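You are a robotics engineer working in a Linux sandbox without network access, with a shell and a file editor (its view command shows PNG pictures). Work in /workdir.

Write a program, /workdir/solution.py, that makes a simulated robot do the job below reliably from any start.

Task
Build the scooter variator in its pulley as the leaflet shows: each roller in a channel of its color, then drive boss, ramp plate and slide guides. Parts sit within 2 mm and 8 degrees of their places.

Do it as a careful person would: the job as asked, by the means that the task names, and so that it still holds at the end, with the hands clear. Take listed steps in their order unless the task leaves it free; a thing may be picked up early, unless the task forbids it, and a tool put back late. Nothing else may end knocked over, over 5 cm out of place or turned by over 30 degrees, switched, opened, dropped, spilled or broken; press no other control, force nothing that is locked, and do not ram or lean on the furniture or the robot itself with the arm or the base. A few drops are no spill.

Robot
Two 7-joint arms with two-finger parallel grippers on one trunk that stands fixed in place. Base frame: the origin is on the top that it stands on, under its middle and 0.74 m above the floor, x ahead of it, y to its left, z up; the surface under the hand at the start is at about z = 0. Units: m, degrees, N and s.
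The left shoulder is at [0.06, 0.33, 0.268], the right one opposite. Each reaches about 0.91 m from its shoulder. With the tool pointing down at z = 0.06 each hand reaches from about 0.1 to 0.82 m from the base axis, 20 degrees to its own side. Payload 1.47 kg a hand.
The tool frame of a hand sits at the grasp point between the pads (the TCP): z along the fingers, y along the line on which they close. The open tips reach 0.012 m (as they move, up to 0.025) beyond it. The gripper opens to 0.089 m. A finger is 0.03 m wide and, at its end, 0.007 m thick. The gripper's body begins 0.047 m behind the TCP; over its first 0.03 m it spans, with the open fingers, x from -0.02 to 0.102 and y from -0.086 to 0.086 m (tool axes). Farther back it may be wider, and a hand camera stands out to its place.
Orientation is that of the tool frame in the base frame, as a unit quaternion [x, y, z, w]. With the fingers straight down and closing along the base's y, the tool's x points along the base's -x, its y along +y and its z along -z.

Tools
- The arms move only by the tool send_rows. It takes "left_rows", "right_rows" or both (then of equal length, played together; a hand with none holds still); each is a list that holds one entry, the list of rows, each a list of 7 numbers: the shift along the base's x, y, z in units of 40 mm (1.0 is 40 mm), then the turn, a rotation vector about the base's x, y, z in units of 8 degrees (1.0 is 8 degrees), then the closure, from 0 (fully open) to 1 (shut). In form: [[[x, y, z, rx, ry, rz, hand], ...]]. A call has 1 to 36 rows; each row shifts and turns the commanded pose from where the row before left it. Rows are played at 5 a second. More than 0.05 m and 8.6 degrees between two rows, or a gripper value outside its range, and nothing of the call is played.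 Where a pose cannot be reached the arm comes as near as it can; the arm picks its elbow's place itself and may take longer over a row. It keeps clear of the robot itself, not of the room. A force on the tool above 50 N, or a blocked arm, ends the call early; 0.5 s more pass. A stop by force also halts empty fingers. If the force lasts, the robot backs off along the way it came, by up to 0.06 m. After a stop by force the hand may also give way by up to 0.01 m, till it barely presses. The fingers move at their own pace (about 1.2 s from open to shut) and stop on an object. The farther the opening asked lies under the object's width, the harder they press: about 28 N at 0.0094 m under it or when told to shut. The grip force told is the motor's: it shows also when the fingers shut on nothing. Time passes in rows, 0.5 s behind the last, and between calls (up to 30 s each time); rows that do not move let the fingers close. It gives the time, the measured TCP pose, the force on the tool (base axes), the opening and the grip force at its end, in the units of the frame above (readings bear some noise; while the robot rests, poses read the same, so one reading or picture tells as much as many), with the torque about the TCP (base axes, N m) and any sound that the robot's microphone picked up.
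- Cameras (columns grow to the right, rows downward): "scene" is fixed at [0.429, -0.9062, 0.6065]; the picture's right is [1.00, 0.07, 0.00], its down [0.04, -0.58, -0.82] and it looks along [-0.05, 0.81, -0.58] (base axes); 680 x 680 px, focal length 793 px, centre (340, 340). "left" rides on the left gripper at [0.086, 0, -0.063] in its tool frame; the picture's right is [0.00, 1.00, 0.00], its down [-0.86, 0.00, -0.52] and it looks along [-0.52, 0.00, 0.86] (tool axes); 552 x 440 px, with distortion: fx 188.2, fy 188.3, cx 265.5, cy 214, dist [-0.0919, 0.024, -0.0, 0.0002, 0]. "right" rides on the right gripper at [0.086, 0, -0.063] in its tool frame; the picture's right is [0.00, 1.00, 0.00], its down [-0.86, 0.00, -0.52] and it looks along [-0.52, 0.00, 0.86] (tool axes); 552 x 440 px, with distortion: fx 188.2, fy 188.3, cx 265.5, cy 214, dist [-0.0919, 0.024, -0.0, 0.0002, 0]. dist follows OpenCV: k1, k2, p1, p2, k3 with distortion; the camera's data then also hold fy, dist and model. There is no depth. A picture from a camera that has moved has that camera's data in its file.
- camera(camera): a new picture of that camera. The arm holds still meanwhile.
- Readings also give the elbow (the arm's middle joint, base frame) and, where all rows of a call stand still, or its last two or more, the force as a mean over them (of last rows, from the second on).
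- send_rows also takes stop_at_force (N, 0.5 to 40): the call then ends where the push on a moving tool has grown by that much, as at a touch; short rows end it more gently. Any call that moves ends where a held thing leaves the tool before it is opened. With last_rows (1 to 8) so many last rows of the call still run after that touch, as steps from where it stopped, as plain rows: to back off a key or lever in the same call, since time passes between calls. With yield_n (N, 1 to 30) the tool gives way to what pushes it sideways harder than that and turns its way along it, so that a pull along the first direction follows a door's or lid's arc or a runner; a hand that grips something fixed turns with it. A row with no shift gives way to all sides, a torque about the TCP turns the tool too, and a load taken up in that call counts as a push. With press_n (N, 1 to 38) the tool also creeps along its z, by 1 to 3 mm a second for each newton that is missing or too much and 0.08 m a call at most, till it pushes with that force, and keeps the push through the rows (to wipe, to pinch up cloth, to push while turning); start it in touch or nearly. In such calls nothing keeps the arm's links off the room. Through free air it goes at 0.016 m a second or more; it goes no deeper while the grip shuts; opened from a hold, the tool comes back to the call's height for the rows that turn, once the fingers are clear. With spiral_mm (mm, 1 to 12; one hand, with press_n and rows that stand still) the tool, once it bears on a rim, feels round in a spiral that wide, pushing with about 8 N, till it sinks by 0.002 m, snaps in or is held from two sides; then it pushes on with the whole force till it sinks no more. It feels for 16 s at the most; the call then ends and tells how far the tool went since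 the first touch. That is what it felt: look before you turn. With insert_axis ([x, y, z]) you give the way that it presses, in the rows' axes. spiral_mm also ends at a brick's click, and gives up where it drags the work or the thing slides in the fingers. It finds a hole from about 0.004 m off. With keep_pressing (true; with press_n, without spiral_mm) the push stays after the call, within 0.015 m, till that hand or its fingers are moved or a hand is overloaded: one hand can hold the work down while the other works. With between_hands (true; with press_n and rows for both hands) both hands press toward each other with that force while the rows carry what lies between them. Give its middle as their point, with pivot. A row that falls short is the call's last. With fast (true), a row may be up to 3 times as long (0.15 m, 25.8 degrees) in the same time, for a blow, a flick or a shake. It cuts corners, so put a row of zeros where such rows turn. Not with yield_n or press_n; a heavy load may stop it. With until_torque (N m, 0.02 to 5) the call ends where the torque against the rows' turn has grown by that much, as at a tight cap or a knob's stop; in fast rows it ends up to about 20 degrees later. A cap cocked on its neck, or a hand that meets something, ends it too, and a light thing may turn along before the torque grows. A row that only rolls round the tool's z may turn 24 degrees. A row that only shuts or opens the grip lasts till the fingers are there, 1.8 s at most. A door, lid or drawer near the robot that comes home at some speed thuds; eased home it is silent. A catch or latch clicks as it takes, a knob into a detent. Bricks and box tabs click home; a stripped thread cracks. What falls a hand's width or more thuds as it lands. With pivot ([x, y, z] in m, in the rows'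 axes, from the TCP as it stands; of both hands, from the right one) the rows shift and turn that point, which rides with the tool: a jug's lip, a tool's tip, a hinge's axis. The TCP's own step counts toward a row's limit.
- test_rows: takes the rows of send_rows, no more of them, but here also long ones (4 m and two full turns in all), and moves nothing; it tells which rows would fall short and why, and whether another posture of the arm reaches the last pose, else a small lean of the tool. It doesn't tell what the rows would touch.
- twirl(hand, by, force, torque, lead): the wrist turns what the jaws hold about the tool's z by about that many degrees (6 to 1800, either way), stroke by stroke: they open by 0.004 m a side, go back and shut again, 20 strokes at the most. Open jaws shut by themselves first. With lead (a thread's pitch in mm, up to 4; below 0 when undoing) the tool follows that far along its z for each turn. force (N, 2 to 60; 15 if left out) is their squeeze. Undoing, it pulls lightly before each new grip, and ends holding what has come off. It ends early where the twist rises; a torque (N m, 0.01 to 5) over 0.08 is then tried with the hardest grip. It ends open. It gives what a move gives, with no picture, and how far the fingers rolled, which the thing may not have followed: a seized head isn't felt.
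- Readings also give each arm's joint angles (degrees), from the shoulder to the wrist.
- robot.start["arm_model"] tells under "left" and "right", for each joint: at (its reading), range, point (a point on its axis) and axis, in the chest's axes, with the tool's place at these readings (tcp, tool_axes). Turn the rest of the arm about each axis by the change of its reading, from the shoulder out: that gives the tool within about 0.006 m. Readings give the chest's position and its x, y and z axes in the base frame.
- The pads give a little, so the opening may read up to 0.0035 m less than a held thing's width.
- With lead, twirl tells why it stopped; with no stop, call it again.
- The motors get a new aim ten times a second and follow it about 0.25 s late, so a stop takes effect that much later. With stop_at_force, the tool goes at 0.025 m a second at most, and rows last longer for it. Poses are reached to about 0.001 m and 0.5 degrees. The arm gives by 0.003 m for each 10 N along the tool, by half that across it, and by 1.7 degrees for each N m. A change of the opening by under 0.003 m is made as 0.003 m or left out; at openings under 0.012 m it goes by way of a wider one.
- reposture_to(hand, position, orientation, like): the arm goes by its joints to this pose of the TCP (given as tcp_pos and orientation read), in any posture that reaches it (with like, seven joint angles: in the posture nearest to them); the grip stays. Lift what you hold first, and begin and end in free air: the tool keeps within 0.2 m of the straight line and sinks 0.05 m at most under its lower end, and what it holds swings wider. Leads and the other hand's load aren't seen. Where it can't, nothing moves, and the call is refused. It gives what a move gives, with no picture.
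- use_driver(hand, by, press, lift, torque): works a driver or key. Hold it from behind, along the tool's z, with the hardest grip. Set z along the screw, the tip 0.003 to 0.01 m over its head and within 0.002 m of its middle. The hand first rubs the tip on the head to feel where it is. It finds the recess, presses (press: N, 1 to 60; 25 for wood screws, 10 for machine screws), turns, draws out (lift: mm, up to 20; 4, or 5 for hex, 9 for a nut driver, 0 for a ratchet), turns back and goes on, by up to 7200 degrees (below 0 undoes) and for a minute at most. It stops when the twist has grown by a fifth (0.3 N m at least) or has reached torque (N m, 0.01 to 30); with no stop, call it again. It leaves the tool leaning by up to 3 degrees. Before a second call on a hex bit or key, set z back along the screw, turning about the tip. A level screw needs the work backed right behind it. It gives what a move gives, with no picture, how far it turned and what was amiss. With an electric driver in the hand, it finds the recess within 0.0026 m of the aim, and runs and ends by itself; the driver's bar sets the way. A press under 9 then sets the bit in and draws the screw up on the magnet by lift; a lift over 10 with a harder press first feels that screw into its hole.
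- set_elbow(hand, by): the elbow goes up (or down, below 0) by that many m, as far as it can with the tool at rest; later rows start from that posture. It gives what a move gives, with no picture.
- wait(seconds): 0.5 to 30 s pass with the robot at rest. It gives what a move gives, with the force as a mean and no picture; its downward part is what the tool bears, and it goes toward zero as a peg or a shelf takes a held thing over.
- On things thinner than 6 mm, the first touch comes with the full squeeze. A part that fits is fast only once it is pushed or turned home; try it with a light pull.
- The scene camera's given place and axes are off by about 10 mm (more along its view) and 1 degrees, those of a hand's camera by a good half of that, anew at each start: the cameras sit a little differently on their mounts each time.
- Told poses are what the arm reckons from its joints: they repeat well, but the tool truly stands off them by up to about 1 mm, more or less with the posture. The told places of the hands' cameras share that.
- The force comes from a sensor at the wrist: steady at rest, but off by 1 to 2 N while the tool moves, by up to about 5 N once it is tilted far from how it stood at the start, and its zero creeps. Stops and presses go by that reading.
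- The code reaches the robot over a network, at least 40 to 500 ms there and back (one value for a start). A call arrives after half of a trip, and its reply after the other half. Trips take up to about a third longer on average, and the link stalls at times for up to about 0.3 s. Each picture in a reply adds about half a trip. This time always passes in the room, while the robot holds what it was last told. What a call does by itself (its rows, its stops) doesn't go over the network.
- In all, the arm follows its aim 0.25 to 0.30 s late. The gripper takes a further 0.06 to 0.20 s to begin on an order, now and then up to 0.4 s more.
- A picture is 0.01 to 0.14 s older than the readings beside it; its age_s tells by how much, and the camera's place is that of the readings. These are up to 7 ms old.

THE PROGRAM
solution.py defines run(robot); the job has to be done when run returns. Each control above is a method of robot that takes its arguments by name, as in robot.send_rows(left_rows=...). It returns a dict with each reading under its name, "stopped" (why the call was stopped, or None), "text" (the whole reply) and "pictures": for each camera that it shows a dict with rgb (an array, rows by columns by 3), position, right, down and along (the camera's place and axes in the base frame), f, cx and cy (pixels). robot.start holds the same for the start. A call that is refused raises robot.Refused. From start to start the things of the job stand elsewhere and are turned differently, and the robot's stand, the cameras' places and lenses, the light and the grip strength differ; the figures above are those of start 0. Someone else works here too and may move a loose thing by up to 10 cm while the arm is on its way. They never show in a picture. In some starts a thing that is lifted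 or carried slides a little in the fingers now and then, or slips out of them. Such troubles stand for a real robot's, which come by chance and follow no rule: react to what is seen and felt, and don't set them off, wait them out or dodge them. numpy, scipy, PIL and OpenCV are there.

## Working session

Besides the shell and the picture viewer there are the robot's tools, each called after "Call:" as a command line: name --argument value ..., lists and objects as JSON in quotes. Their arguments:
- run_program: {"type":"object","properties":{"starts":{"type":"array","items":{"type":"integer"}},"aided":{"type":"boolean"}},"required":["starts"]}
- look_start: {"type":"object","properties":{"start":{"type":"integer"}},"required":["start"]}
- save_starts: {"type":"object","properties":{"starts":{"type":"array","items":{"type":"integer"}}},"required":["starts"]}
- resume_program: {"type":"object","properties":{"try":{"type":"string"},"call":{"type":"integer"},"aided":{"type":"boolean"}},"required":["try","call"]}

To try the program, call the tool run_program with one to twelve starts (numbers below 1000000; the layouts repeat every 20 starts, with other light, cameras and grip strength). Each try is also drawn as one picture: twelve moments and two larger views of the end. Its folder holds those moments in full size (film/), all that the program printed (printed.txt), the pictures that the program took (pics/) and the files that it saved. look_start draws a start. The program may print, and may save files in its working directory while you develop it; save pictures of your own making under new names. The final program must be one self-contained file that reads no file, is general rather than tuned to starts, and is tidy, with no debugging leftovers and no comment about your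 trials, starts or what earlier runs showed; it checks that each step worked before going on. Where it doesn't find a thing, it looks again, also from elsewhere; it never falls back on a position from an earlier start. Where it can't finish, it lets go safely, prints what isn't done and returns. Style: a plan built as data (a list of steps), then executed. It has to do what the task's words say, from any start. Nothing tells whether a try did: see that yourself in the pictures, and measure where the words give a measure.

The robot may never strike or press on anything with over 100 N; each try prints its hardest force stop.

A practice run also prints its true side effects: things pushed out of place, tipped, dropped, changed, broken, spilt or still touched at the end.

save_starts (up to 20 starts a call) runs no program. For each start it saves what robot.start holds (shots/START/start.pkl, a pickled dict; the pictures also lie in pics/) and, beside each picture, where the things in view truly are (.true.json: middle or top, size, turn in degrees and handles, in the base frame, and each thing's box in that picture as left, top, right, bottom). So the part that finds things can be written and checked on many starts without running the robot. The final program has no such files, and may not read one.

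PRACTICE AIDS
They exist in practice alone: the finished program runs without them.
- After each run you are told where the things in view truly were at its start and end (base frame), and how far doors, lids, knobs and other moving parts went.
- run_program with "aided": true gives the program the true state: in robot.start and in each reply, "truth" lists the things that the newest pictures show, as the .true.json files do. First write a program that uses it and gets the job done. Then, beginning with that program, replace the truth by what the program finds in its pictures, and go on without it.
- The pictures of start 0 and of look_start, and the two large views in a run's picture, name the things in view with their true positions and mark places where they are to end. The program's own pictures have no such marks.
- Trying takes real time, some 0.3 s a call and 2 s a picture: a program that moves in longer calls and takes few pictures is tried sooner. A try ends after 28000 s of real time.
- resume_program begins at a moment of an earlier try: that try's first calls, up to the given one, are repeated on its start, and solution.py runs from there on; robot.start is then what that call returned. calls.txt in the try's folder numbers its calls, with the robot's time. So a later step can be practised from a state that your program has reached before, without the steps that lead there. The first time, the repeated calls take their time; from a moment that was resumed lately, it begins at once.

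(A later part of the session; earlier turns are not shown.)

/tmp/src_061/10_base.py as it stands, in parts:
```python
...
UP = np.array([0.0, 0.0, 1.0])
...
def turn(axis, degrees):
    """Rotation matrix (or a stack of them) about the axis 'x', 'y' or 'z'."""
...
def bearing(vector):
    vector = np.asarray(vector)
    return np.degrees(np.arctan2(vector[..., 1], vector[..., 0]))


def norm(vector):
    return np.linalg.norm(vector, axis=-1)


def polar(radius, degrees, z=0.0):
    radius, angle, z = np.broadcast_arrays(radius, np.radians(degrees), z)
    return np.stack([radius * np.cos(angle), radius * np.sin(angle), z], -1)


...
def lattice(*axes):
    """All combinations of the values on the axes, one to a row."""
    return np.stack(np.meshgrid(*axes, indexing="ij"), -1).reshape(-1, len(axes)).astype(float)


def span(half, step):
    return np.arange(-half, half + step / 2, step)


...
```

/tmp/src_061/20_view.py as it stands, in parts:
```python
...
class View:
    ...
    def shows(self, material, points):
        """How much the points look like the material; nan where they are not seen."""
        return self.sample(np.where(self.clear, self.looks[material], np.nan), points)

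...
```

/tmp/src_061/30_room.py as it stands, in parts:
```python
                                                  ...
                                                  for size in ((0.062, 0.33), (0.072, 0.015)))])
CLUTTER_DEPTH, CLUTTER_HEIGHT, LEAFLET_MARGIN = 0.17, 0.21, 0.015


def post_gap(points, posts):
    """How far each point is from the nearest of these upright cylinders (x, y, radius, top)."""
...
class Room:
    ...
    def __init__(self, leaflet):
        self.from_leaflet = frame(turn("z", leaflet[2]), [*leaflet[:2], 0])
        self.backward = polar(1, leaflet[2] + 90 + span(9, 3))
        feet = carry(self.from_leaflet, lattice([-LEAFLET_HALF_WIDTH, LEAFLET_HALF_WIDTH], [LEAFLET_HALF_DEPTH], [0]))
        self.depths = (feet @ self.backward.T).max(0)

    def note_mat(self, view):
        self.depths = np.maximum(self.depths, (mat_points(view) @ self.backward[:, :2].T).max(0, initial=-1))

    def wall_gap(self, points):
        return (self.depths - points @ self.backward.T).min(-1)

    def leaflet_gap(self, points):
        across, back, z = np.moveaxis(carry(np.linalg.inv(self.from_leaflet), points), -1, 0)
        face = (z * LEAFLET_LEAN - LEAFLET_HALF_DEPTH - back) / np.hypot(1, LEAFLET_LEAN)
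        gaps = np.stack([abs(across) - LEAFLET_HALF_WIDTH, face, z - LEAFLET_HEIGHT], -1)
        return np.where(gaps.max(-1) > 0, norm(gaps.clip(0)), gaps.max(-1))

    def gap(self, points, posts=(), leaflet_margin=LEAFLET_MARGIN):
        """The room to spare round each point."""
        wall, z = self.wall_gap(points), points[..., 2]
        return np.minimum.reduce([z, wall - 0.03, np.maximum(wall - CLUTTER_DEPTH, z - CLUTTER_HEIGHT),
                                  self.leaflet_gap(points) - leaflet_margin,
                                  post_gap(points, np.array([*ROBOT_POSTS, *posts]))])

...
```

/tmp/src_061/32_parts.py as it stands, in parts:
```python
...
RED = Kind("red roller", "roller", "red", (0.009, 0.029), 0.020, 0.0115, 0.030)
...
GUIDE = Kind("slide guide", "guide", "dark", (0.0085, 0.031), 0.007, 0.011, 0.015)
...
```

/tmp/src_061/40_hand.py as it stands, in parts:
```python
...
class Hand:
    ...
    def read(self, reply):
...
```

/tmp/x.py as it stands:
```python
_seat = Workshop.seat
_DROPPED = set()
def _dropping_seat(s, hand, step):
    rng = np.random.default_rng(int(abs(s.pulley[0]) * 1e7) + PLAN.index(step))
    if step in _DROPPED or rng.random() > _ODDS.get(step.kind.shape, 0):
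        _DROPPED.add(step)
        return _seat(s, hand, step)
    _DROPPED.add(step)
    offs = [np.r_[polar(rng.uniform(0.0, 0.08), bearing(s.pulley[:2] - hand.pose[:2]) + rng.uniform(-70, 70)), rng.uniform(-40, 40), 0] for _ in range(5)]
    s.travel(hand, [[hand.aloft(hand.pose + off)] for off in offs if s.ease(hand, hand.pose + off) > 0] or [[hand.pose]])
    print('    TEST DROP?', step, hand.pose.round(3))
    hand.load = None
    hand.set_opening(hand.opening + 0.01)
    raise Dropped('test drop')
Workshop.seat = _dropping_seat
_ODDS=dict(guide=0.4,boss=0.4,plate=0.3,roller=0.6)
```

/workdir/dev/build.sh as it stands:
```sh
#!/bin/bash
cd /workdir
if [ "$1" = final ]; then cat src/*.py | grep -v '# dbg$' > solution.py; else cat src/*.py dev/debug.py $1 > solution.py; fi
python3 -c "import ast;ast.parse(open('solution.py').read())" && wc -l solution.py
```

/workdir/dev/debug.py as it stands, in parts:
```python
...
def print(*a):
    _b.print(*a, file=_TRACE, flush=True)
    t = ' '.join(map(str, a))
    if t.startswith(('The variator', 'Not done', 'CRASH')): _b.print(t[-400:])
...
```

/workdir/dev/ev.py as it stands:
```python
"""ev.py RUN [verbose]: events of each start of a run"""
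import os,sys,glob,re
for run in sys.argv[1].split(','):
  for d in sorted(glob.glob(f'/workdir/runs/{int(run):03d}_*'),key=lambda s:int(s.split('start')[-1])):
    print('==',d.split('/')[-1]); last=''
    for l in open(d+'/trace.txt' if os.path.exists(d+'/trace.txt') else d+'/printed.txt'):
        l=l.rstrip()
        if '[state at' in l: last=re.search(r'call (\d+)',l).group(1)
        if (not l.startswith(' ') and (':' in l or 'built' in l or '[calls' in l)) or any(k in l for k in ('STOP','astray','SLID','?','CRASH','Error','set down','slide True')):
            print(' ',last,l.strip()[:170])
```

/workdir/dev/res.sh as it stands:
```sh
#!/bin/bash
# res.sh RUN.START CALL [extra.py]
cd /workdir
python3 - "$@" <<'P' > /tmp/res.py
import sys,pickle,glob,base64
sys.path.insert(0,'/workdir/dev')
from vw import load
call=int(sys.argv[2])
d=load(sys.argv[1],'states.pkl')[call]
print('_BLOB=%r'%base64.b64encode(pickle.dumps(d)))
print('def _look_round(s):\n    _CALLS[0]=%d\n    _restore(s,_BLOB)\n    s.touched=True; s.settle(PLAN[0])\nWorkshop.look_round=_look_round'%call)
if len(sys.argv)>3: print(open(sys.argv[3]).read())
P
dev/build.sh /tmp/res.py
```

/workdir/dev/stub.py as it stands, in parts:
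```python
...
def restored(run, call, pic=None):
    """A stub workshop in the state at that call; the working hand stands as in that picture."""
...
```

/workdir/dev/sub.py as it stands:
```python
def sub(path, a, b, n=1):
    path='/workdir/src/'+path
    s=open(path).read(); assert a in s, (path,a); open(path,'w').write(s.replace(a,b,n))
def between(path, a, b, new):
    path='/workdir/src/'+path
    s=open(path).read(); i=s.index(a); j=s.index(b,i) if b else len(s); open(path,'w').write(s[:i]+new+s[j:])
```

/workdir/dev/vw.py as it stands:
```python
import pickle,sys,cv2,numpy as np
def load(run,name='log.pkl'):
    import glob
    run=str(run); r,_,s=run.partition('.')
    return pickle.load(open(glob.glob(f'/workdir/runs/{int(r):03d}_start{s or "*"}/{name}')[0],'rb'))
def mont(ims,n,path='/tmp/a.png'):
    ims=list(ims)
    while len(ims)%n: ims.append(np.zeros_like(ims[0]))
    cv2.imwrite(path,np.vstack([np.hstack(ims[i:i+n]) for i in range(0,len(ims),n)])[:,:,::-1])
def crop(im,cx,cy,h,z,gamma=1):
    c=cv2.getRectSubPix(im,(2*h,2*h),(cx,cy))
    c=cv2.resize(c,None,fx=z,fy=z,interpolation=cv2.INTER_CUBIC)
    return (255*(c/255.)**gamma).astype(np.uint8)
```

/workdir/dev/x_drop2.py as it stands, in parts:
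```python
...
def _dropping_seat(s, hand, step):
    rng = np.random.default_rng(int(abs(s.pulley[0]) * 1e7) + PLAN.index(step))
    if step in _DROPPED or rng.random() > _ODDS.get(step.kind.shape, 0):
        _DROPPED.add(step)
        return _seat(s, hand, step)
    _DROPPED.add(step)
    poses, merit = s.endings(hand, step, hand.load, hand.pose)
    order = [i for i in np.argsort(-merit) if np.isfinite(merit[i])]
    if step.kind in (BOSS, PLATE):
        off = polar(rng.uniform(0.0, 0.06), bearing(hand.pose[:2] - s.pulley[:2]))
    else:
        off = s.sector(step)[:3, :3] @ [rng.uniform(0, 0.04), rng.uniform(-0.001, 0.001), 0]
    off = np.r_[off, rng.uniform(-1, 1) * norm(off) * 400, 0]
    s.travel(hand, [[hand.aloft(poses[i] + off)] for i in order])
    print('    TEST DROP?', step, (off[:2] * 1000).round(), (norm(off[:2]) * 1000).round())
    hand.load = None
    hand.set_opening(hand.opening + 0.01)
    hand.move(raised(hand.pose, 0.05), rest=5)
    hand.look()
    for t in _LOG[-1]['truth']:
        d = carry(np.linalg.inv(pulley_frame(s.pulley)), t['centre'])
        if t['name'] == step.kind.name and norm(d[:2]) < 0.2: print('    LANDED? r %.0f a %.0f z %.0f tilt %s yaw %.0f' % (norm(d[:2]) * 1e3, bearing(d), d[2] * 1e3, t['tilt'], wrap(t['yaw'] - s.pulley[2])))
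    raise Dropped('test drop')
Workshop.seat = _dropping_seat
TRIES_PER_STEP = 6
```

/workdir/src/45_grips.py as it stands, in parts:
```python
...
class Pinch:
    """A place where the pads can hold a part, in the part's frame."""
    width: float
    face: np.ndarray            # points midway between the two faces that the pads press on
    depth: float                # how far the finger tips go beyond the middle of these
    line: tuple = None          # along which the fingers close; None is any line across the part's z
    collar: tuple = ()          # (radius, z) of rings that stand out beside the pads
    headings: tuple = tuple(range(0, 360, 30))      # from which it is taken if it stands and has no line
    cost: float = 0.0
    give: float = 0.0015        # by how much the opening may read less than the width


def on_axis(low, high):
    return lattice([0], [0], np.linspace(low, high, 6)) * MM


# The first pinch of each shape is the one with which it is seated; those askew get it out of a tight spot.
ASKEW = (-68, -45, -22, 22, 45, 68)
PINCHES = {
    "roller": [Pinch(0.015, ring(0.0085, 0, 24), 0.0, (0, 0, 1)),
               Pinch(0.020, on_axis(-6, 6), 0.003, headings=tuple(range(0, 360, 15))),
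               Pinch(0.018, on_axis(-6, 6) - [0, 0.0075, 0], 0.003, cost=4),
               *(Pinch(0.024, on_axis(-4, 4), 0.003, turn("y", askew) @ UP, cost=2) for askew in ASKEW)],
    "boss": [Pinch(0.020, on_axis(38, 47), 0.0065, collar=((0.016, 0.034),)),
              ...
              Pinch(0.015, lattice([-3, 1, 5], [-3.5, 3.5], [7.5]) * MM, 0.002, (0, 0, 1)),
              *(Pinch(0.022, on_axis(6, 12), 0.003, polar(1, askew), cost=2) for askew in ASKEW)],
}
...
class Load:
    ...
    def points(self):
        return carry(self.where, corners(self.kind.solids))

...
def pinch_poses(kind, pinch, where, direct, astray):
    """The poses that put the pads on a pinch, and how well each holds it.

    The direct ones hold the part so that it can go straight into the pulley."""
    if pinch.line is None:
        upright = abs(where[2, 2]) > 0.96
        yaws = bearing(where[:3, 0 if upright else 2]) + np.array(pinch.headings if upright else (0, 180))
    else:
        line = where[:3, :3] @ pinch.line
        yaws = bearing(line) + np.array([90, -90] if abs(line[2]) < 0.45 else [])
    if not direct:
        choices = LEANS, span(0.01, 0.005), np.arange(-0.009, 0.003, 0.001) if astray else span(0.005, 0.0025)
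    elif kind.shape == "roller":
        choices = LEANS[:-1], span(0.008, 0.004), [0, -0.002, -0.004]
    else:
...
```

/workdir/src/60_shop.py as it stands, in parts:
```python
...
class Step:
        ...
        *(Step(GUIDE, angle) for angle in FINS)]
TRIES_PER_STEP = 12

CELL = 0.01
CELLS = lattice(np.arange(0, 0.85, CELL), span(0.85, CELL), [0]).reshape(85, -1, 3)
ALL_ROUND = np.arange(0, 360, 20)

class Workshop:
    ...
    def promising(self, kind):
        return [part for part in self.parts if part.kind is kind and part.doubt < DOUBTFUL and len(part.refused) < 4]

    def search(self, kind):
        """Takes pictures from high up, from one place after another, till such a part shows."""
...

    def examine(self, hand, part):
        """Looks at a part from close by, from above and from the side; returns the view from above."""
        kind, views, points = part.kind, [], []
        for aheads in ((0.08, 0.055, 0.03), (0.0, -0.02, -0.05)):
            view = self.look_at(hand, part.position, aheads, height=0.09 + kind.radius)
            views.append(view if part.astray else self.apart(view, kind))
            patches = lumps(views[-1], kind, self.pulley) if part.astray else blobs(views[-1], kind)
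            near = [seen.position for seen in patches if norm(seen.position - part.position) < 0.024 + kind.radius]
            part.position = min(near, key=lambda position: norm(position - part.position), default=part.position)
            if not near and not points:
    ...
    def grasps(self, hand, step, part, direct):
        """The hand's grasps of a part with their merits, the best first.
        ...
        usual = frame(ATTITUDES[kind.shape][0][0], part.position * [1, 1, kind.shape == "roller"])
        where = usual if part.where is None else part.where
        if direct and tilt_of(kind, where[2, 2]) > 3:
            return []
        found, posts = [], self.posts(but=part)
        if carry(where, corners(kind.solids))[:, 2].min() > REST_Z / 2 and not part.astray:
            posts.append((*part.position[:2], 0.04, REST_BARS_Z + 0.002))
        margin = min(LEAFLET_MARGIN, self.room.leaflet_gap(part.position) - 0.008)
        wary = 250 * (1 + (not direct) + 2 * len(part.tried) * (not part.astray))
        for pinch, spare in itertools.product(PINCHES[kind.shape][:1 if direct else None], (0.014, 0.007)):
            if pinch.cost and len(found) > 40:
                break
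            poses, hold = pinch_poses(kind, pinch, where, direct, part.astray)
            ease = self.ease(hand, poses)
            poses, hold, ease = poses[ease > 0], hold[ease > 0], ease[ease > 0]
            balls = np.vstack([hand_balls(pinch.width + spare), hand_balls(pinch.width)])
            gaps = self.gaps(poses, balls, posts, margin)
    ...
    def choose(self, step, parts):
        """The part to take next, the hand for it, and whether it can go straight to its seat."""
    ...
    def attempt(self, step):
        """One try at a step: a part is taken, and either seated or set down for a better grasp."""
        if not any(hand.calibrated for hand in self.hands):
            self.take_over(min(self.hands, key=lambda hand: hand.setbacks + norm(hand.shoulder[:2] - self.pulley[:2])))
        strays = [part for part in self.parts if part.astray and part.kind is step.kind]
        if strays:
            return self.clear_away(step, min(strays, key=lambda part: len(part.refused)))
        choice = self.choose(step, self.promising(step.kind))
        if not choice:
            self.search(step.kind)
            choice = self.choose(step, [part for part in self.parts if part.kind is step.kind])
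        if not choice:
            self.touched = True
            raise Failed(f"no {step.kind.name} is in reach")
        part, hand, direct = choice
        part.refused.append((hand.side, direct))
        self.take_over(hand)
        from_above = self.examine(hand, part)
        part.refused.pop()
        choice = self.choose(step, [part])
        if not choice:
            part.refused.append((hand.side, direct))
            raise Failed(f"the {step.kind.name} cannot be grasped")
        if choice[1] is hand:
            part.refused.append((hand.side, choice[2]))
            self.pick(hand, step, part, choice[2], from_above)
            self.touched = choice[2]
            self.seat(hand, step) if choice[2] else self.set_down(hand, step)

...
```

```bash
cd /workdir && cat > /tmp/e.py <<'E'
exec(open('/workdir/dev/sub.py').read())
sub('45_grips.py','''    headings: tuple = tuple(range(0, 360, 30))      # from which it is taken if it stands and has no line
    cost: float = 0.0
''','''    headings: tuple = tuple(range(0, 360, 30))      # from which it is taken if it stands and has no line
    askew: bool = False         # these hold however it lies, for it turns as the fingers close
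    cost: float = 0.0
''')
sub('45_grips.py','''ASKEW = (-68, -45, -22, 22, 45, 68)
''','''ANY_HEADING = tuple(range(0, 360, 15))
''')
sub('45_grips.py','headings=tuple(range(0, 360, 15))),','headings=ANY_HEADING),')
sub('45_grips.py','''*(Pinch(0.024, on_axis(-4, 4), 0.003, turn("y", askew) @ UP, cost=2) for askew in ASKEW)],''',
 '''Pinch(0.024, on_axis(-4, 4), 0.003, headings=ANY_HEADING, askew=True, cost=2)],''')
sub('45_grips.py','''*(Pinch(0.022, on_axis(6, 12), 0.003, polar(1, askew), cost=2) for askew in ASKEW)],''',
 '''Pinch(0.022, on_axis(6, 12), 0.003, headings=ANY_HEADING, askew=True, cost=2)],''')
sub('45_grips.py','np.array(pinch.headings if upright else (0, 180))','np.array(pinch.headings if upright or pinch.askew else (0, 180))')
sub('30_room.py','''        self.depths = (feet @ self.backward.T).max(0)
''','''        self.depths = (feet @ self.backward.T).max(0)
        self.clearing = np.zeros(3)     # a circle (x, y, radius) in which nothing stands by the wall
''')
sub('30_room.py','''        return np.minimum.reduce([z, wall - 0.03, np.maximum(wall - CLUTTER_DEPTH, z - CLUTTER_HEIGHT),
                                  self.leaflet_gap(points) - leaflet_margin,
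''','''        clutter = np.maximum.reduce([wall - CLUTTER_DEPTH, z - CLUTTER_HEIGHT,
                                     self.clearing[2] - norm(points[..., :2] - self.clearing[:2])])
        return np.minimum.reduce([z, wall - 0.03, clutter, self.leaflet_gap(points) - leaflet_margin,
''')
sub('60_shop.py','''    def examine(self, hand, part):
''','''    def open_up(self, part):
        """Lets the hands near the wall, as far round the part as the mat is seen to be bare there."""
        distances, wall = norm((CELLS - part.position)[..., :2]), self.room.wall_gap(CELLS)
        taken = ~self.bare & (wall > 0.03) & (wall < CLUTTER_DEPTH) & (distances > part.kind.radius + 0.025)
        self.room.clearing = np.r_[part.position[:2], distances[taken].min(initial=0.25) - 0.025]

    def examine(self, hand, part):
''')
sub('60_shop.py','''            self.search(step.kind)
            choice = self.choose''','''            self.search(step.kind)
            for part in sorted(self.promising(step.kind), key=lambda part: part.doubt)[:1]:
                self.open_up(part)
            choice = self.choose''')
E
python3 /tmp/e.py; awk 'length>120 && !/# dbg/' src/*.py; cat > /tmp/t3.py <<'E'
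exec(open('/workdir/dev/stub.py').read())
s=restored('63.146',266)
part=[p for p in s.parts if p.kind is RED][0]
s.open_up(part); print(s.room.clearing)
print(s.choose(Step(RED,240),[part]))
s=restored('63.140',920)
part=[p for p in s.parts if p.kind is GUIDE and p.where is not None][0]
t=time.time()
for h in s.hands:
    G=s.grasps(h,Step(GUIDE,270),part,False); print(len(G))
    for m,g in G[:5]: print(round(m,2),g.pose.round(3),g.pinch.width,round(g.opening,3))
print(time.time()-t)
E
python3 /tmp/t3.py
```

```text
        yaws = bearing(where[:3, 0 if upright else 2]) + np.array(pinch.headings if upright or pinch.askew else (0, 180))
[0.50091164 0.35837674 0.04392007]
    choices []
None
36
-7.66 [  0.293  -0.282   0.031 236.114   0.   ] 0.022 0.036
-7.7 [  0.293  -0.282   0.031 416.114   0.   ] 0.022 0.036
-7.83 [  0.291  -0.28    0.031 401.114   0.   ] 0.022 0.036
-7.83 [  0.291  -0.28    0.031 221.114   0.   ] 0.022 0.036
-7.87 [  0.293  -0.282   0.028 236.114   0.   ] 0.022 0.036
28
-7.74 [  0.293  -0.282   0.031 236.114   0.   ] 0.022 0.036
-7.95 [  0.293  -0.282   0.031 236.114   0.   ] 0.022 0.029
-7.96 [  0.293  -0.282   0.028 236.114   0.   ] 0.022 0.036
-8.17 [  0.293  -0.282   0.028 236.114   0.   ] 0.022 0.029
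-8.18 [  0.291  -0.28    0.031 221.114   0.   ] 0.022 0.036
0.741135835647583
```

```bash
cd /workdir && cat >> /tmp/t3.py <<'E'
s=restored('63.146',266)
wall=s.room.wall_gap(CELLS)
im=np.zeros(CELLS.shape,np.uint8); im[s.bare]=(0,150,0); im[(wall>0.03)&(wall<CLUTTER_DEPTH)]+=np.uint8([100,0,0]); im[50,int((0.358+0.85)/0.01)]=255
im=cv2.resize(im[::-1,::-1],None,fx=6,fy=6,interpolation=0)
L2=load('63.146')
mont([im[:440,:552].copy(),im[:440,470:1022].copy(),L2[32]['pic']['rgb'],L2[30]['pic']['rgb']],2)
E
python3 /tmp/t3.py >/dev/null
```

```text
(no output)
```

View /tmp/a.png

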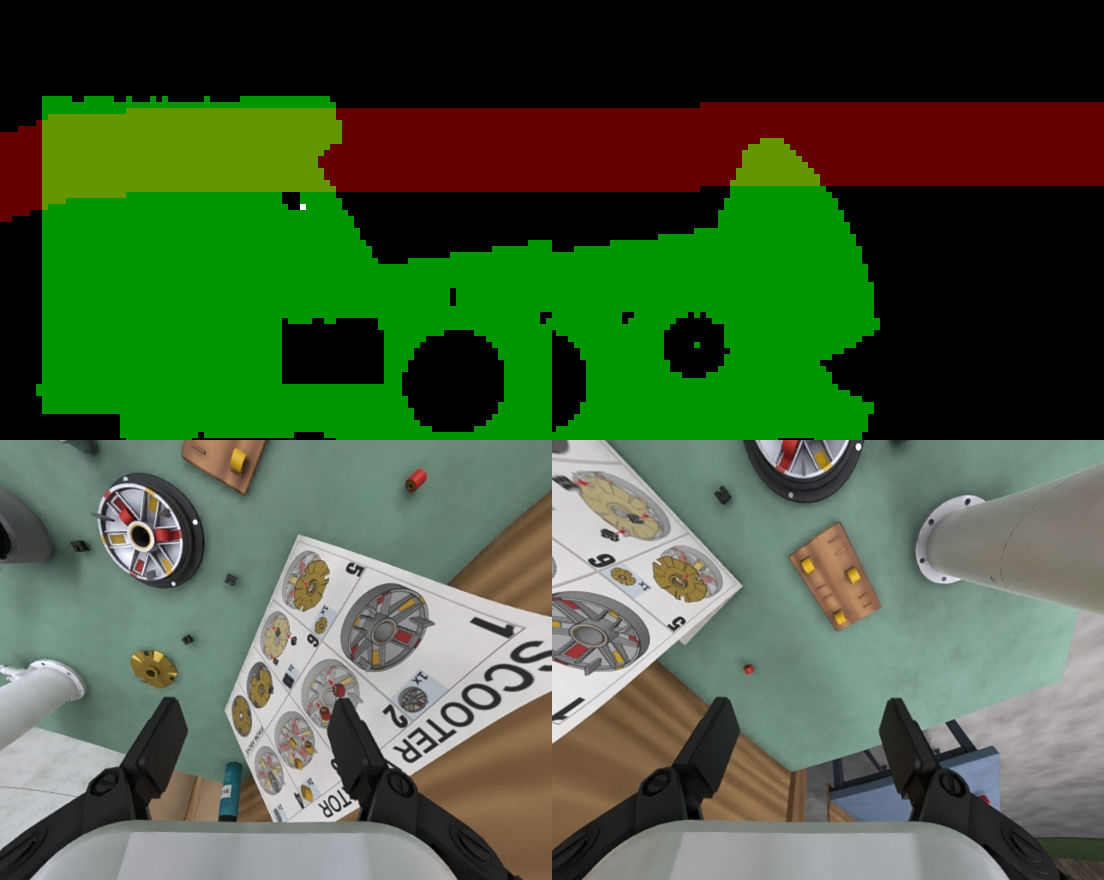

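```bash
cd /workdir && cat > /tmp/e.py <<'E'
exec(open('/workdir/dev/sub.py').read())
between('60_shop.py','    def open_up(self, part):','    def examine(self, hand, part):','')
sub('60_shop.py','                self.open_up(part)\n','                self.room.open_up(part.position, part.kind.radius)\n')
sub('60_shop.py','''TRIES_PER_STEP = 12

CELL = 0.01
CELLS = lattice(np.arange(0, 0.85, CELL), span(0.85, CELL), [0]).reshape(85, -1, 3)
''','''TRIES_PER_STEP = 12
''')
sub('30_room.py','''CLUTTER_DEPTH, CLUTTER_HEIGHT, LEAFLET_MARGIN = 0.17, 0.21, 0.015
''','''CLUTTER_DEPTH, CLUTTER_HEIGHT, LEAFLET_MARGIN = 0.17, 0.21, 0.015
CELL = 0.01
CELLS = lattice(np.arange(0, 0.85, CELL), span(0.85, CELL), [0]).reshape(85, -1, 3)
''')
sub('30_room.py','''        self.clearing = np.zeros(3)     # a circle (x, y, radius) in which nothing stands by the wall
''','''        self.seen = np.zeros(CELLS.shape[:2], bool)     # the cells in which the mat has shown
        self.clearing = np.zeros(3)                     # a circle (x, y, radius) in which nothing stands by the wall
''')
sub('30_room.py','''.max(0, initial=-1))

''','''.max(0, initial=-1))
        self.seen |= view.shows("mat", CELLS) > 0.5

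    def open_up(self, place, radius):
        """Lets the hands near the wall, as far round a part of that radius as the mat has shown there."""
        distances, wall = norm((CELLS - place)[..., :2]), self.wall_gap(CELLS)
        taken = ~self.seen & (wall > 0.03) & (wall < CLUTTER_DEPTH) & (distances > radius + 0.02)
        self.clearing = np.r_[place[:2], distances[taken].min(initial=0.25) - 0.025]

''')
sub('45_grips.py','''        yaws = bearing(where[:3, 0 if upright else 2]) + np.array(pinch.headings if upright or pinch.askew else (0, 180))
''','''        headings = pinch.headings if upright or pinch.askew else (0, 180)
        yaws = bearing(where[:3, 0 if upright else 2]) + np.array(headings)
''')
E
python3 /tmp/e.py; awk 'length>120 && !/# dbg/' src/*.py; grep -n "def examine" -B3 src/60_shop.py; dev/res.sh 63.146 166
```

```text
240-            if len(self.promising(kind)) > known:
241-                return
242-
243:    def examine(self, hand, part):
2148 solution.py
```

Call:
resume_program --try "063_start146" --call 166 --aided true

```text
start 146: the program ran to its end; ended at 1019 s after 537 calls; force stops 0; side effects: none; picture: runs/066_start146/film.png
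truly, at the start (base frame, m): red roller middle [0.225, 0.348, 0.02], turned -87.0 degrees; yellow roller middle [0.227, 0.296, 0.02], turned -87.0 degrees; red roller middle [0.23, 0.244, 0.02], turned -87.0 degrees; yellow roller middle [0.279, 0.35, 0.02], turned -87.0 degrees; red roller middle [0.281, 0.299, 0.02], turned -87.0 degrees; yellow roller middle [0.284, 0.247, 0.02], turned -87.0 degrees; drive boss middle [0.091, 0.163, 0.025], turned 152.0 degrees; ramp plate middle [0.27, -0.165, 0.01], turned 91.0 degrees; slide guide middle [0.316, -0.046, 0.008], turned 146.0 degrees; slide guide middle [0.342, 0.102, 0.008], turned -87.0 degrees; slide guide middle [0.098, 0.028, 0.008], turned -52.0 degrees; leaflet middle [0.528, 0.024, 0.133], turned -81.0 degrees; variator pulley middle [0.205, 0.1, 0.035], turned -90.0 degrees; roller rest middle [0.254, 0.297, 0.007], turned -87.0 degrees
truly, at the end (base frame, m): drive boss middle [0.206, 0.1, 0.041], turned -148.0 degrees; ramp plate middle [0.205, 0.1, 0.055], turned 149.0 degrees; slide guide middle [0.229, 0.139, 0.056], turned 60.0 degrees; slide guide middle [0.16, 0.1, 0.056], turned 179.0 degrees; slide guide middle [0.228, 0.059, 0.056], turned -61.0 degrees; variator pulley middle [0.205, 0.1, 0.035], turned -91.0 degrees; roller rest middle [0.254, 0.297, 0.007], turned -87.0 degrees; leaflet middle [0.528, 0.024, 0.133], turned -81.0 degrees
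The variator is built.
```

```bash
cd /workdir && python3 dev/ev.py 66 | cut -c1-150; dev/res.sh 63.140 840
```

```text
== 066_start146
  418 set down [  0.184  -0.078   0.054 120.    -24.   ] [ 0.2  0.6 -0.3]
  605 set down [  0.182  -0.041   0.032 150.    -12.   ] [ 0.2 -0.3 -0.3]
  646 The variator is built.
  646 [calls 703]
2148 solution.py
```

Call:
resume_program --try "063_start140" --call 840 --aided true

```text
start 140: the program ran to its end; ended at 1807 s after 343 calls; force stops 0; side effects: none; picture: runs/067_start140/film.png
truly, at the start (base frame, m): red roller middle [0.218, 0.021, 0.02], turned -48.0 degrees; yellow roller middle [0.253, -0.018, 0.02], turned -48.0 degrees; red roller middle [0.288, -0.056, 0.02], turned -48.0 degrees; yellow roller middle [0.258, 0.057, 0.02], turned -48.0 degrees; red roller middle [0.293, 0.019, 0.02], turned -48.0 degrees; yellow roller middle [0.328, -0.02, 0.02], turned -48.0 degrees; drive boss middle [0.48, -0.143, 0.025], turned 144.0 degrees; ramp plate middle [0.562, -0.293, 0.01], turned -159.0 degrees; slide guide middle [0.22, -0.14, 0.008], turned 153.0 degrees; slide guide middle [0.261, -0.301, 0.008], turned 139.0 degrees; slide guide middle [0.463, -0.434, 0.008], turned -175.0 degrees; leaflet middle [0.622, -0.009, 0.133], turned -44.0 degrees; variator pulley middle [0.357, -0.209, 0.035], turned -45.0 degrees; roller rest middle [0.273, 0.0, 0.007], turned -48.0 degrees
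truly, at the end (base frame, m): drive boss middle [0.357, -0.208, 0.041], turned 127.0 degrees; ramp plate middle [0.357, -0.207, 0.055], turned -162.0 degrees; slide guide middle [0.343, -0.164, 0.056], turned 108.0 degrees; slide guide middle [0.403, -0.217, 0.056], turned -13.0 degrees; slide guide middle [0.326, -0.242, 0.056], turned -132.0 degrees; variator pulley middle [0.357, -0.208, 0.035], turned -42.0 degrees; roller rest middle [0.273, 0.0, 0.007], turned -48.0 degrees; leaflet middle [0.622, -0.009, 0.133], turned -44.0 degrees
The variator is built.
```

```bash
cd /workdir && grep -v "search\|unreach" runs/067_start140/trace.txt | cut -c1-170 | head -70
```

```text
    [pic 0 review] plate r1.0 z55 tilt0 yaw1; guide r47.1 z56 tilt0 yaw0; guide r46.7 z56 tilt0 yaw1;
    pulley [-0.25 -0.1   0.01 -0.05] 58.0
    [pic 1 guide_sits]
    [pic 2 guide_sits]
    guide 30 [-0.   0.4] [1.1]
    [pic 3 guide_sits]
    [pic 4 guide_sits]
    guide 150 [0.1 0.2] [0.5]
slide guide at 270 degrees
    [state at call 856, cpu 1]
    choices []
    choices [(-5.0, [0.29, -0.28], 'right', False), (-5.3, [0.29, -0.28], 'left', False)]
    [pic 17 examine]
    [pic 18 examine]
    hypotheses [(0, 0.17), (0, 0.179), (0, 0.171), (2, 0.119), (2, 0.118), (3, 0.148), (2, 0.156), (3, 0.162), (7, 0.179), (7, 0.181), (1, 0.197)]
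    hovers [-2.0, -2.5, -1.9, -0.4, -0.4, -1.9, -2.6, -0.8, -1.8, -1.6, 0.6]
    tilted 3.5 0.113
    examined [ 298.3 -275.1    8.4] 0.2 [ 297.9 -282.7    8.1] 175.1 up [0. 1. 0.] 0.118
    choices [(-7.0, [0.3, -0.28], 'right', False), (-7.6, [0.3, -0.28], 'left', False)]
    [pic 19 pick]
    again [ 0.   0.1 -0.4] 1.0 grasp [235.   0.] 0.022 0.036
slide guide at 270 degrees: the slide guide has moved
    [pic 20 free_hand]
    [pic 21 review] plate r1.0 z55 tilt0 yaw1; guide r47.1 z56 tilt0 yaw0; guide r46.7 z56 tilt0 yaw1;
    pulley [ 0.58 -0.41 -0.08 -0.08] 60.0
    [pic 22 guide_sits]
    [pic 23 guide_sits]
    guide 30 [-0.3  0.4] [1.2]
    [pic 24 guide_sits]
    [pic 25 guide_sits]
    guide 150 [-0.2  0.5] [1.2]
slide guide at 270 degrees
    [state at call 967, cpu 10]
    choices [(-1.8, [0.3, -0.28], 'right', False), (-2.1, [0.3, -0.28], 'left', False)]
    [pic 26 examine]
    [pic 27 examine]
    hypotheses [(0, 0.171), (0, 0.174), (0, 0.179), (2, 0.114), (3, 0.158), (7, 0.179), (2, 0.114), (1, 0.192), (7, 0.173), (3, 0.149), (8, 0.167)]
    hovers [-2.0, -2.2, -2.8, -0.2, -0.3, -1.1, -0.2, 0.7, -0.8, -1.3, -1.4]
    tilted 5.6 0.108
    examined [ 298.  -274.9    8.9] 0.2 [ 297.9 -282.5    8.3] 174.4 up [0. 1. 0.] 0.114
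    choices [(-7.9, [0.3, -0.28], 'right', False), (-8.0, [0.3, -0.28], 'left', False)]
    [pic 28 pick]
    again [ 0.3 -0.  -1.1] 0.069 grasp [414.   0.] 0.022 0.036
    gripped 0.018 [-0.1  0.2  0.2] [-0.4  0.2 -0.1]
    set down [  0.405  -0.378   0.029 150.    -30.   ] [-0.3  0.3  0.2]
slide guide at 270 degrees
    [state at call 994, cpu 17]
    choices [(4.7, [0.39, -0.37], 'right', True), (1.0, [0.39, -0.37], 'right', False), (-0.8, [0.39, -0.37], 'left', False)]
    [pic 29 examine]
    [pic 30 examine]
    hypotheses [(0, 0.185), (0, 0.176), (0, 0.167), (2, 0.083), (3, 0.138), (2, 0.085), (7, 0.156), (1, 0.179), (3, 0.138), (7, 0.174), (6, 0.173)]
    hovers [-0.1, -1.9, -1.7, -0.7, -0.7, -0.9, -0.3, 1.0, -0.4, -1.9, 0.5]
    tilted 4.0 0.083
    examined [ 386.9 -366.4   10.1] 0.1 [ 394.6 -368.4    7.8] -105.5 up [0. 1. 0.] 0.083
    choices [(-2.6, [0.39, -0.37], 'left', False), (-3.9, [0.39, -0.37], 'right', False)]
slide guide at 270 degrees
    [state at call 1000, cpu 22]
    choices [(-2.6, [0.39, -0.37], 'left', False), (-3.9, [0.39, -0.37], 'right', False)]
slide guide at 270 degrees: the left hand finds no way
slide guide at 270 degrees
    [state at call 1006, cpu 22]
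    choices [(-4.4, [0.39, -0.37], 'left', False), (-4.6, [0.39, -0.37], 'right', False)]
slide guide at 270 degrees: the left hand finds no way
slide guide at 270 degrees
    [state at call 1006, cpu 23]
    choices [(-4.6, [0.39, -0.37], 'right', False), (-6.9, [0.39, -0.37], 'left', False)]
    [pic 31 examine]
    [pic 32 examine]
    hypotheses [(0, 0.184), (0, 0.162), (0, 0.158), (2, 0.08), (3, 0.126), (2, 0.079), (3, 0.131), (3, 0.126), (3, 0.183), (3, 0.127), (1, 0.177)]
    hovers [-0.1, -1.4, -1.7, -0.4, 0.6, -0.4, -0.4, -0.6, -0.5, 0.5, 2.8]
```

```bash
cd /workdir && grep -v "search" runs/067_start140/trace.txt | cut -c1-210 | sed -n '58,140p' | grep -v "hypo\|hovers\|tilted"
```

```text
    choices [(-2.6, [0.39, -0.37], 'left', False), (-3.9, [0.39, -0.37], 'right', False)]
slide guide at 270 degrees: the left hand finds no way
slide guide at 270 degrees
    [state at call 1006, cpu 22]
    choices [(-4.4, [0.39, -0.37], 'left', False), (-4.6, [0.39, -0.37], 'right', False)]
slide guide at 270 degrees: the left hand finds no way
slide guide at 270 degrees
    [state at call 1006, cpu 23]
    choices [(-4.6, [0.39, -0.37], 'right', False), (-6.9, [0.39, -0.37], 'left', False)]
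    [pic 31 examine]
    [pic 32 examine]
    examined [ 387.1 -366.5   11. ] 0.0 [ 394.6 -368.3    8.1] -104.9 up [0. 1. 0.] 0.079
    choices [(-3.9, [0.39, -0.37], 'right', False), (-7.7, [0.39, -0.37], 'left', False)]
    [pic 33 pick]
    again [ 0.  -0.  -0.6] 0.086 grasp [-195.    0.] 0.015 0.029
    gripped 0.0148 [-0.4  0.3 -0.4] [0.2 0.3 0. ]
    set down [  0.427  -0.398   0.029 180.    -30.   ] [ 0.4 -0.5  0.2]
slide guide at 270 degrees
    [state at call 1037, cpu 28]
    choices [(4.7, [0.42, -0.4], 'right', True), (1.0, [0.42, -0.4], 'right', False), (-1.4, [0.42, -0.4], 'left', False)]
    [pic 34 examine]
    [pic 35 examine]
    examined [ 419.7 -397.6    6. ] 0.3 [ 426.4 -397.5    2.7] -90.7 up [0.   0.75 0.66] 0.103
    choices [(-1.0, [0.42, -0.4], 'right', False), (-4.5, [0.42, -0.4], 'left', False)]
    [pic 36 pick]
    again [ 0. -0. -1.] 0.105 grasp [-181.    0.] 0.015 0.029
    gripped 0.0152 [ 0.  -0.   0.1] [0.3 0.  1.6]
    set down [  0.459  -0.428   0.029 180.    -30.   ] [0.4 0.2 0.3]
slide guide at 270 degrees
    [state at call 1061, cpu 33]
    choices [(4.7, [0.45, -0.43], 'right', True), (1.0, [0.45, -0.43], 'right', False), (-2.0, [0.45, -0.43], 'left', False)]
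    [pic 37 examine]
    [pic 38 examine]
    examined [ 452.1 -427.9   11.1] 0.5 [ 452.  -428.1   -0.3] -90.2 up [0. 0. 1.] 0.085
    choices [(4.7, [0.45, -0.43], 'right', True), (1.0, [0.45, -0.43], 'right', False), (-1.7, [0.45, -0.43], 'left', False)]
    [pic 39 pick]
    again [-0.1  0.2 -1.6] 0.037 grasp [90.  0.] 0.017 0.031
    gripped 0.0168 [ 0.3  0.2 -0. ] [-0.3  0.1 -0.2]
    [call 1079 STOP] stopped in row 4 (right hand): the held thing left the tool; the commanded pose is now the measured one
slide guide at 270 degrees: the slide guide slipped out of the fingers
    [pic 40 free_hand]
    [pic 41 review] plate r1.0 z55 tilt0 yaw1; guide r47.1 z56 tilt0 yaw0; guide r46.7 z56 tilt0 yaw1;
    pulley [ 0.37 -0.03 -0.01 -0.12] 57.0
    [pic 42 guide_sits]
    [pic 43 guide_sits]
    guide 30 [-0.2  0.4] [0.8]
    [pic 44 guide_sits]
    [pic 45 guide_sits]
    guide 150 [0.  0.2] [0.2]
slide guide at 270 degrees
    [state at call 1102, cpu 38]
    choices [(4.2, [0.47, -0.43], 'right', True), (0.5, [0.47, -0.43], 'right', False), (-2.9, [0.47, -0.43], 'left', False)]
    [pic 46 examine]
    [pic 47 examine]
    examined [ 472.3 -431.6    8.7] 0.1 [ 464.4 -431.3    7.4] -87.6 up [ 0. -1.  0.] 0.076
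    choices [(-1.2, [0.47, -0.43], 'right', False), (-8.5, [0.47, -0.43], 'left', False)]
    [pic 48 pick]
    again [-0.1 -0.1 -0.7] 0.076 grasp [-178.  -22.] 0.015 0.029
    gripped 0.0148 [0.2 0.2 0.7] [0.3 0.4 0.1]
    set down [  0.497  -0.418   0.027 240.     54.   ] [0.6 0.3 0.5]
slide guide at 270 degrees
    [state at call 1128, cpu 44]
    choices [(4.7, [0.51, -0.4], 'right', True), (1.0, [0.51, -0.4], 'right', False), (-2.1, [0.51, -0.4], 'left', False)]
    [pic 49 examine]
    [pic 50 examine]
    examined [ 508.1 -399.5   10. ] 0.1 [ 508.  -399.9   -0.8] -30.5 up [0. 0. 1.] 0.077
    choices [(4.7, [0.51, -0.4], 'right', True), (1.0, [0.51, -0.4], 'right', False), (-1.8, [0.51, -0.4], 'left', False)]
    [pic 51 pick]
```

```bash
cd /workdir && cat > /tmp/e.py <<'E'
exec(open('/workdir/dev/sub.py').read())
sub('60_shop.py','wary = 250 * (1 + (not direct) + 2 * len(part.tried) * (not part.astray))','wary = 250 * (1 if part.astray else 1 + (not direct) + 2 * len(part.tried))')
sub('60_shop.py','TRIES_PER_STEP = 12','TRIES_PER_STEP = 16')
E
python3 /tmp/e.py; rm -rf /tmp/src_067; cp -r src /tmp/src_067
sed -e 's/rng.uniform(0, 0.04)/rng.uniform(0.01, 0.06)/' -e 's/TRIES_PER_STEP = 6/TRIES_PER_STEP = 9/' dev/x_drop2.py > /tmp/x.py; echo '_ODDS=dict(guide=0.8,boss=0.3,plate=0.2,roller=0.35)' >> /tmp/x.py; dev/build.sh /tmp/x.py
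```

```text
2170 solution.py
```

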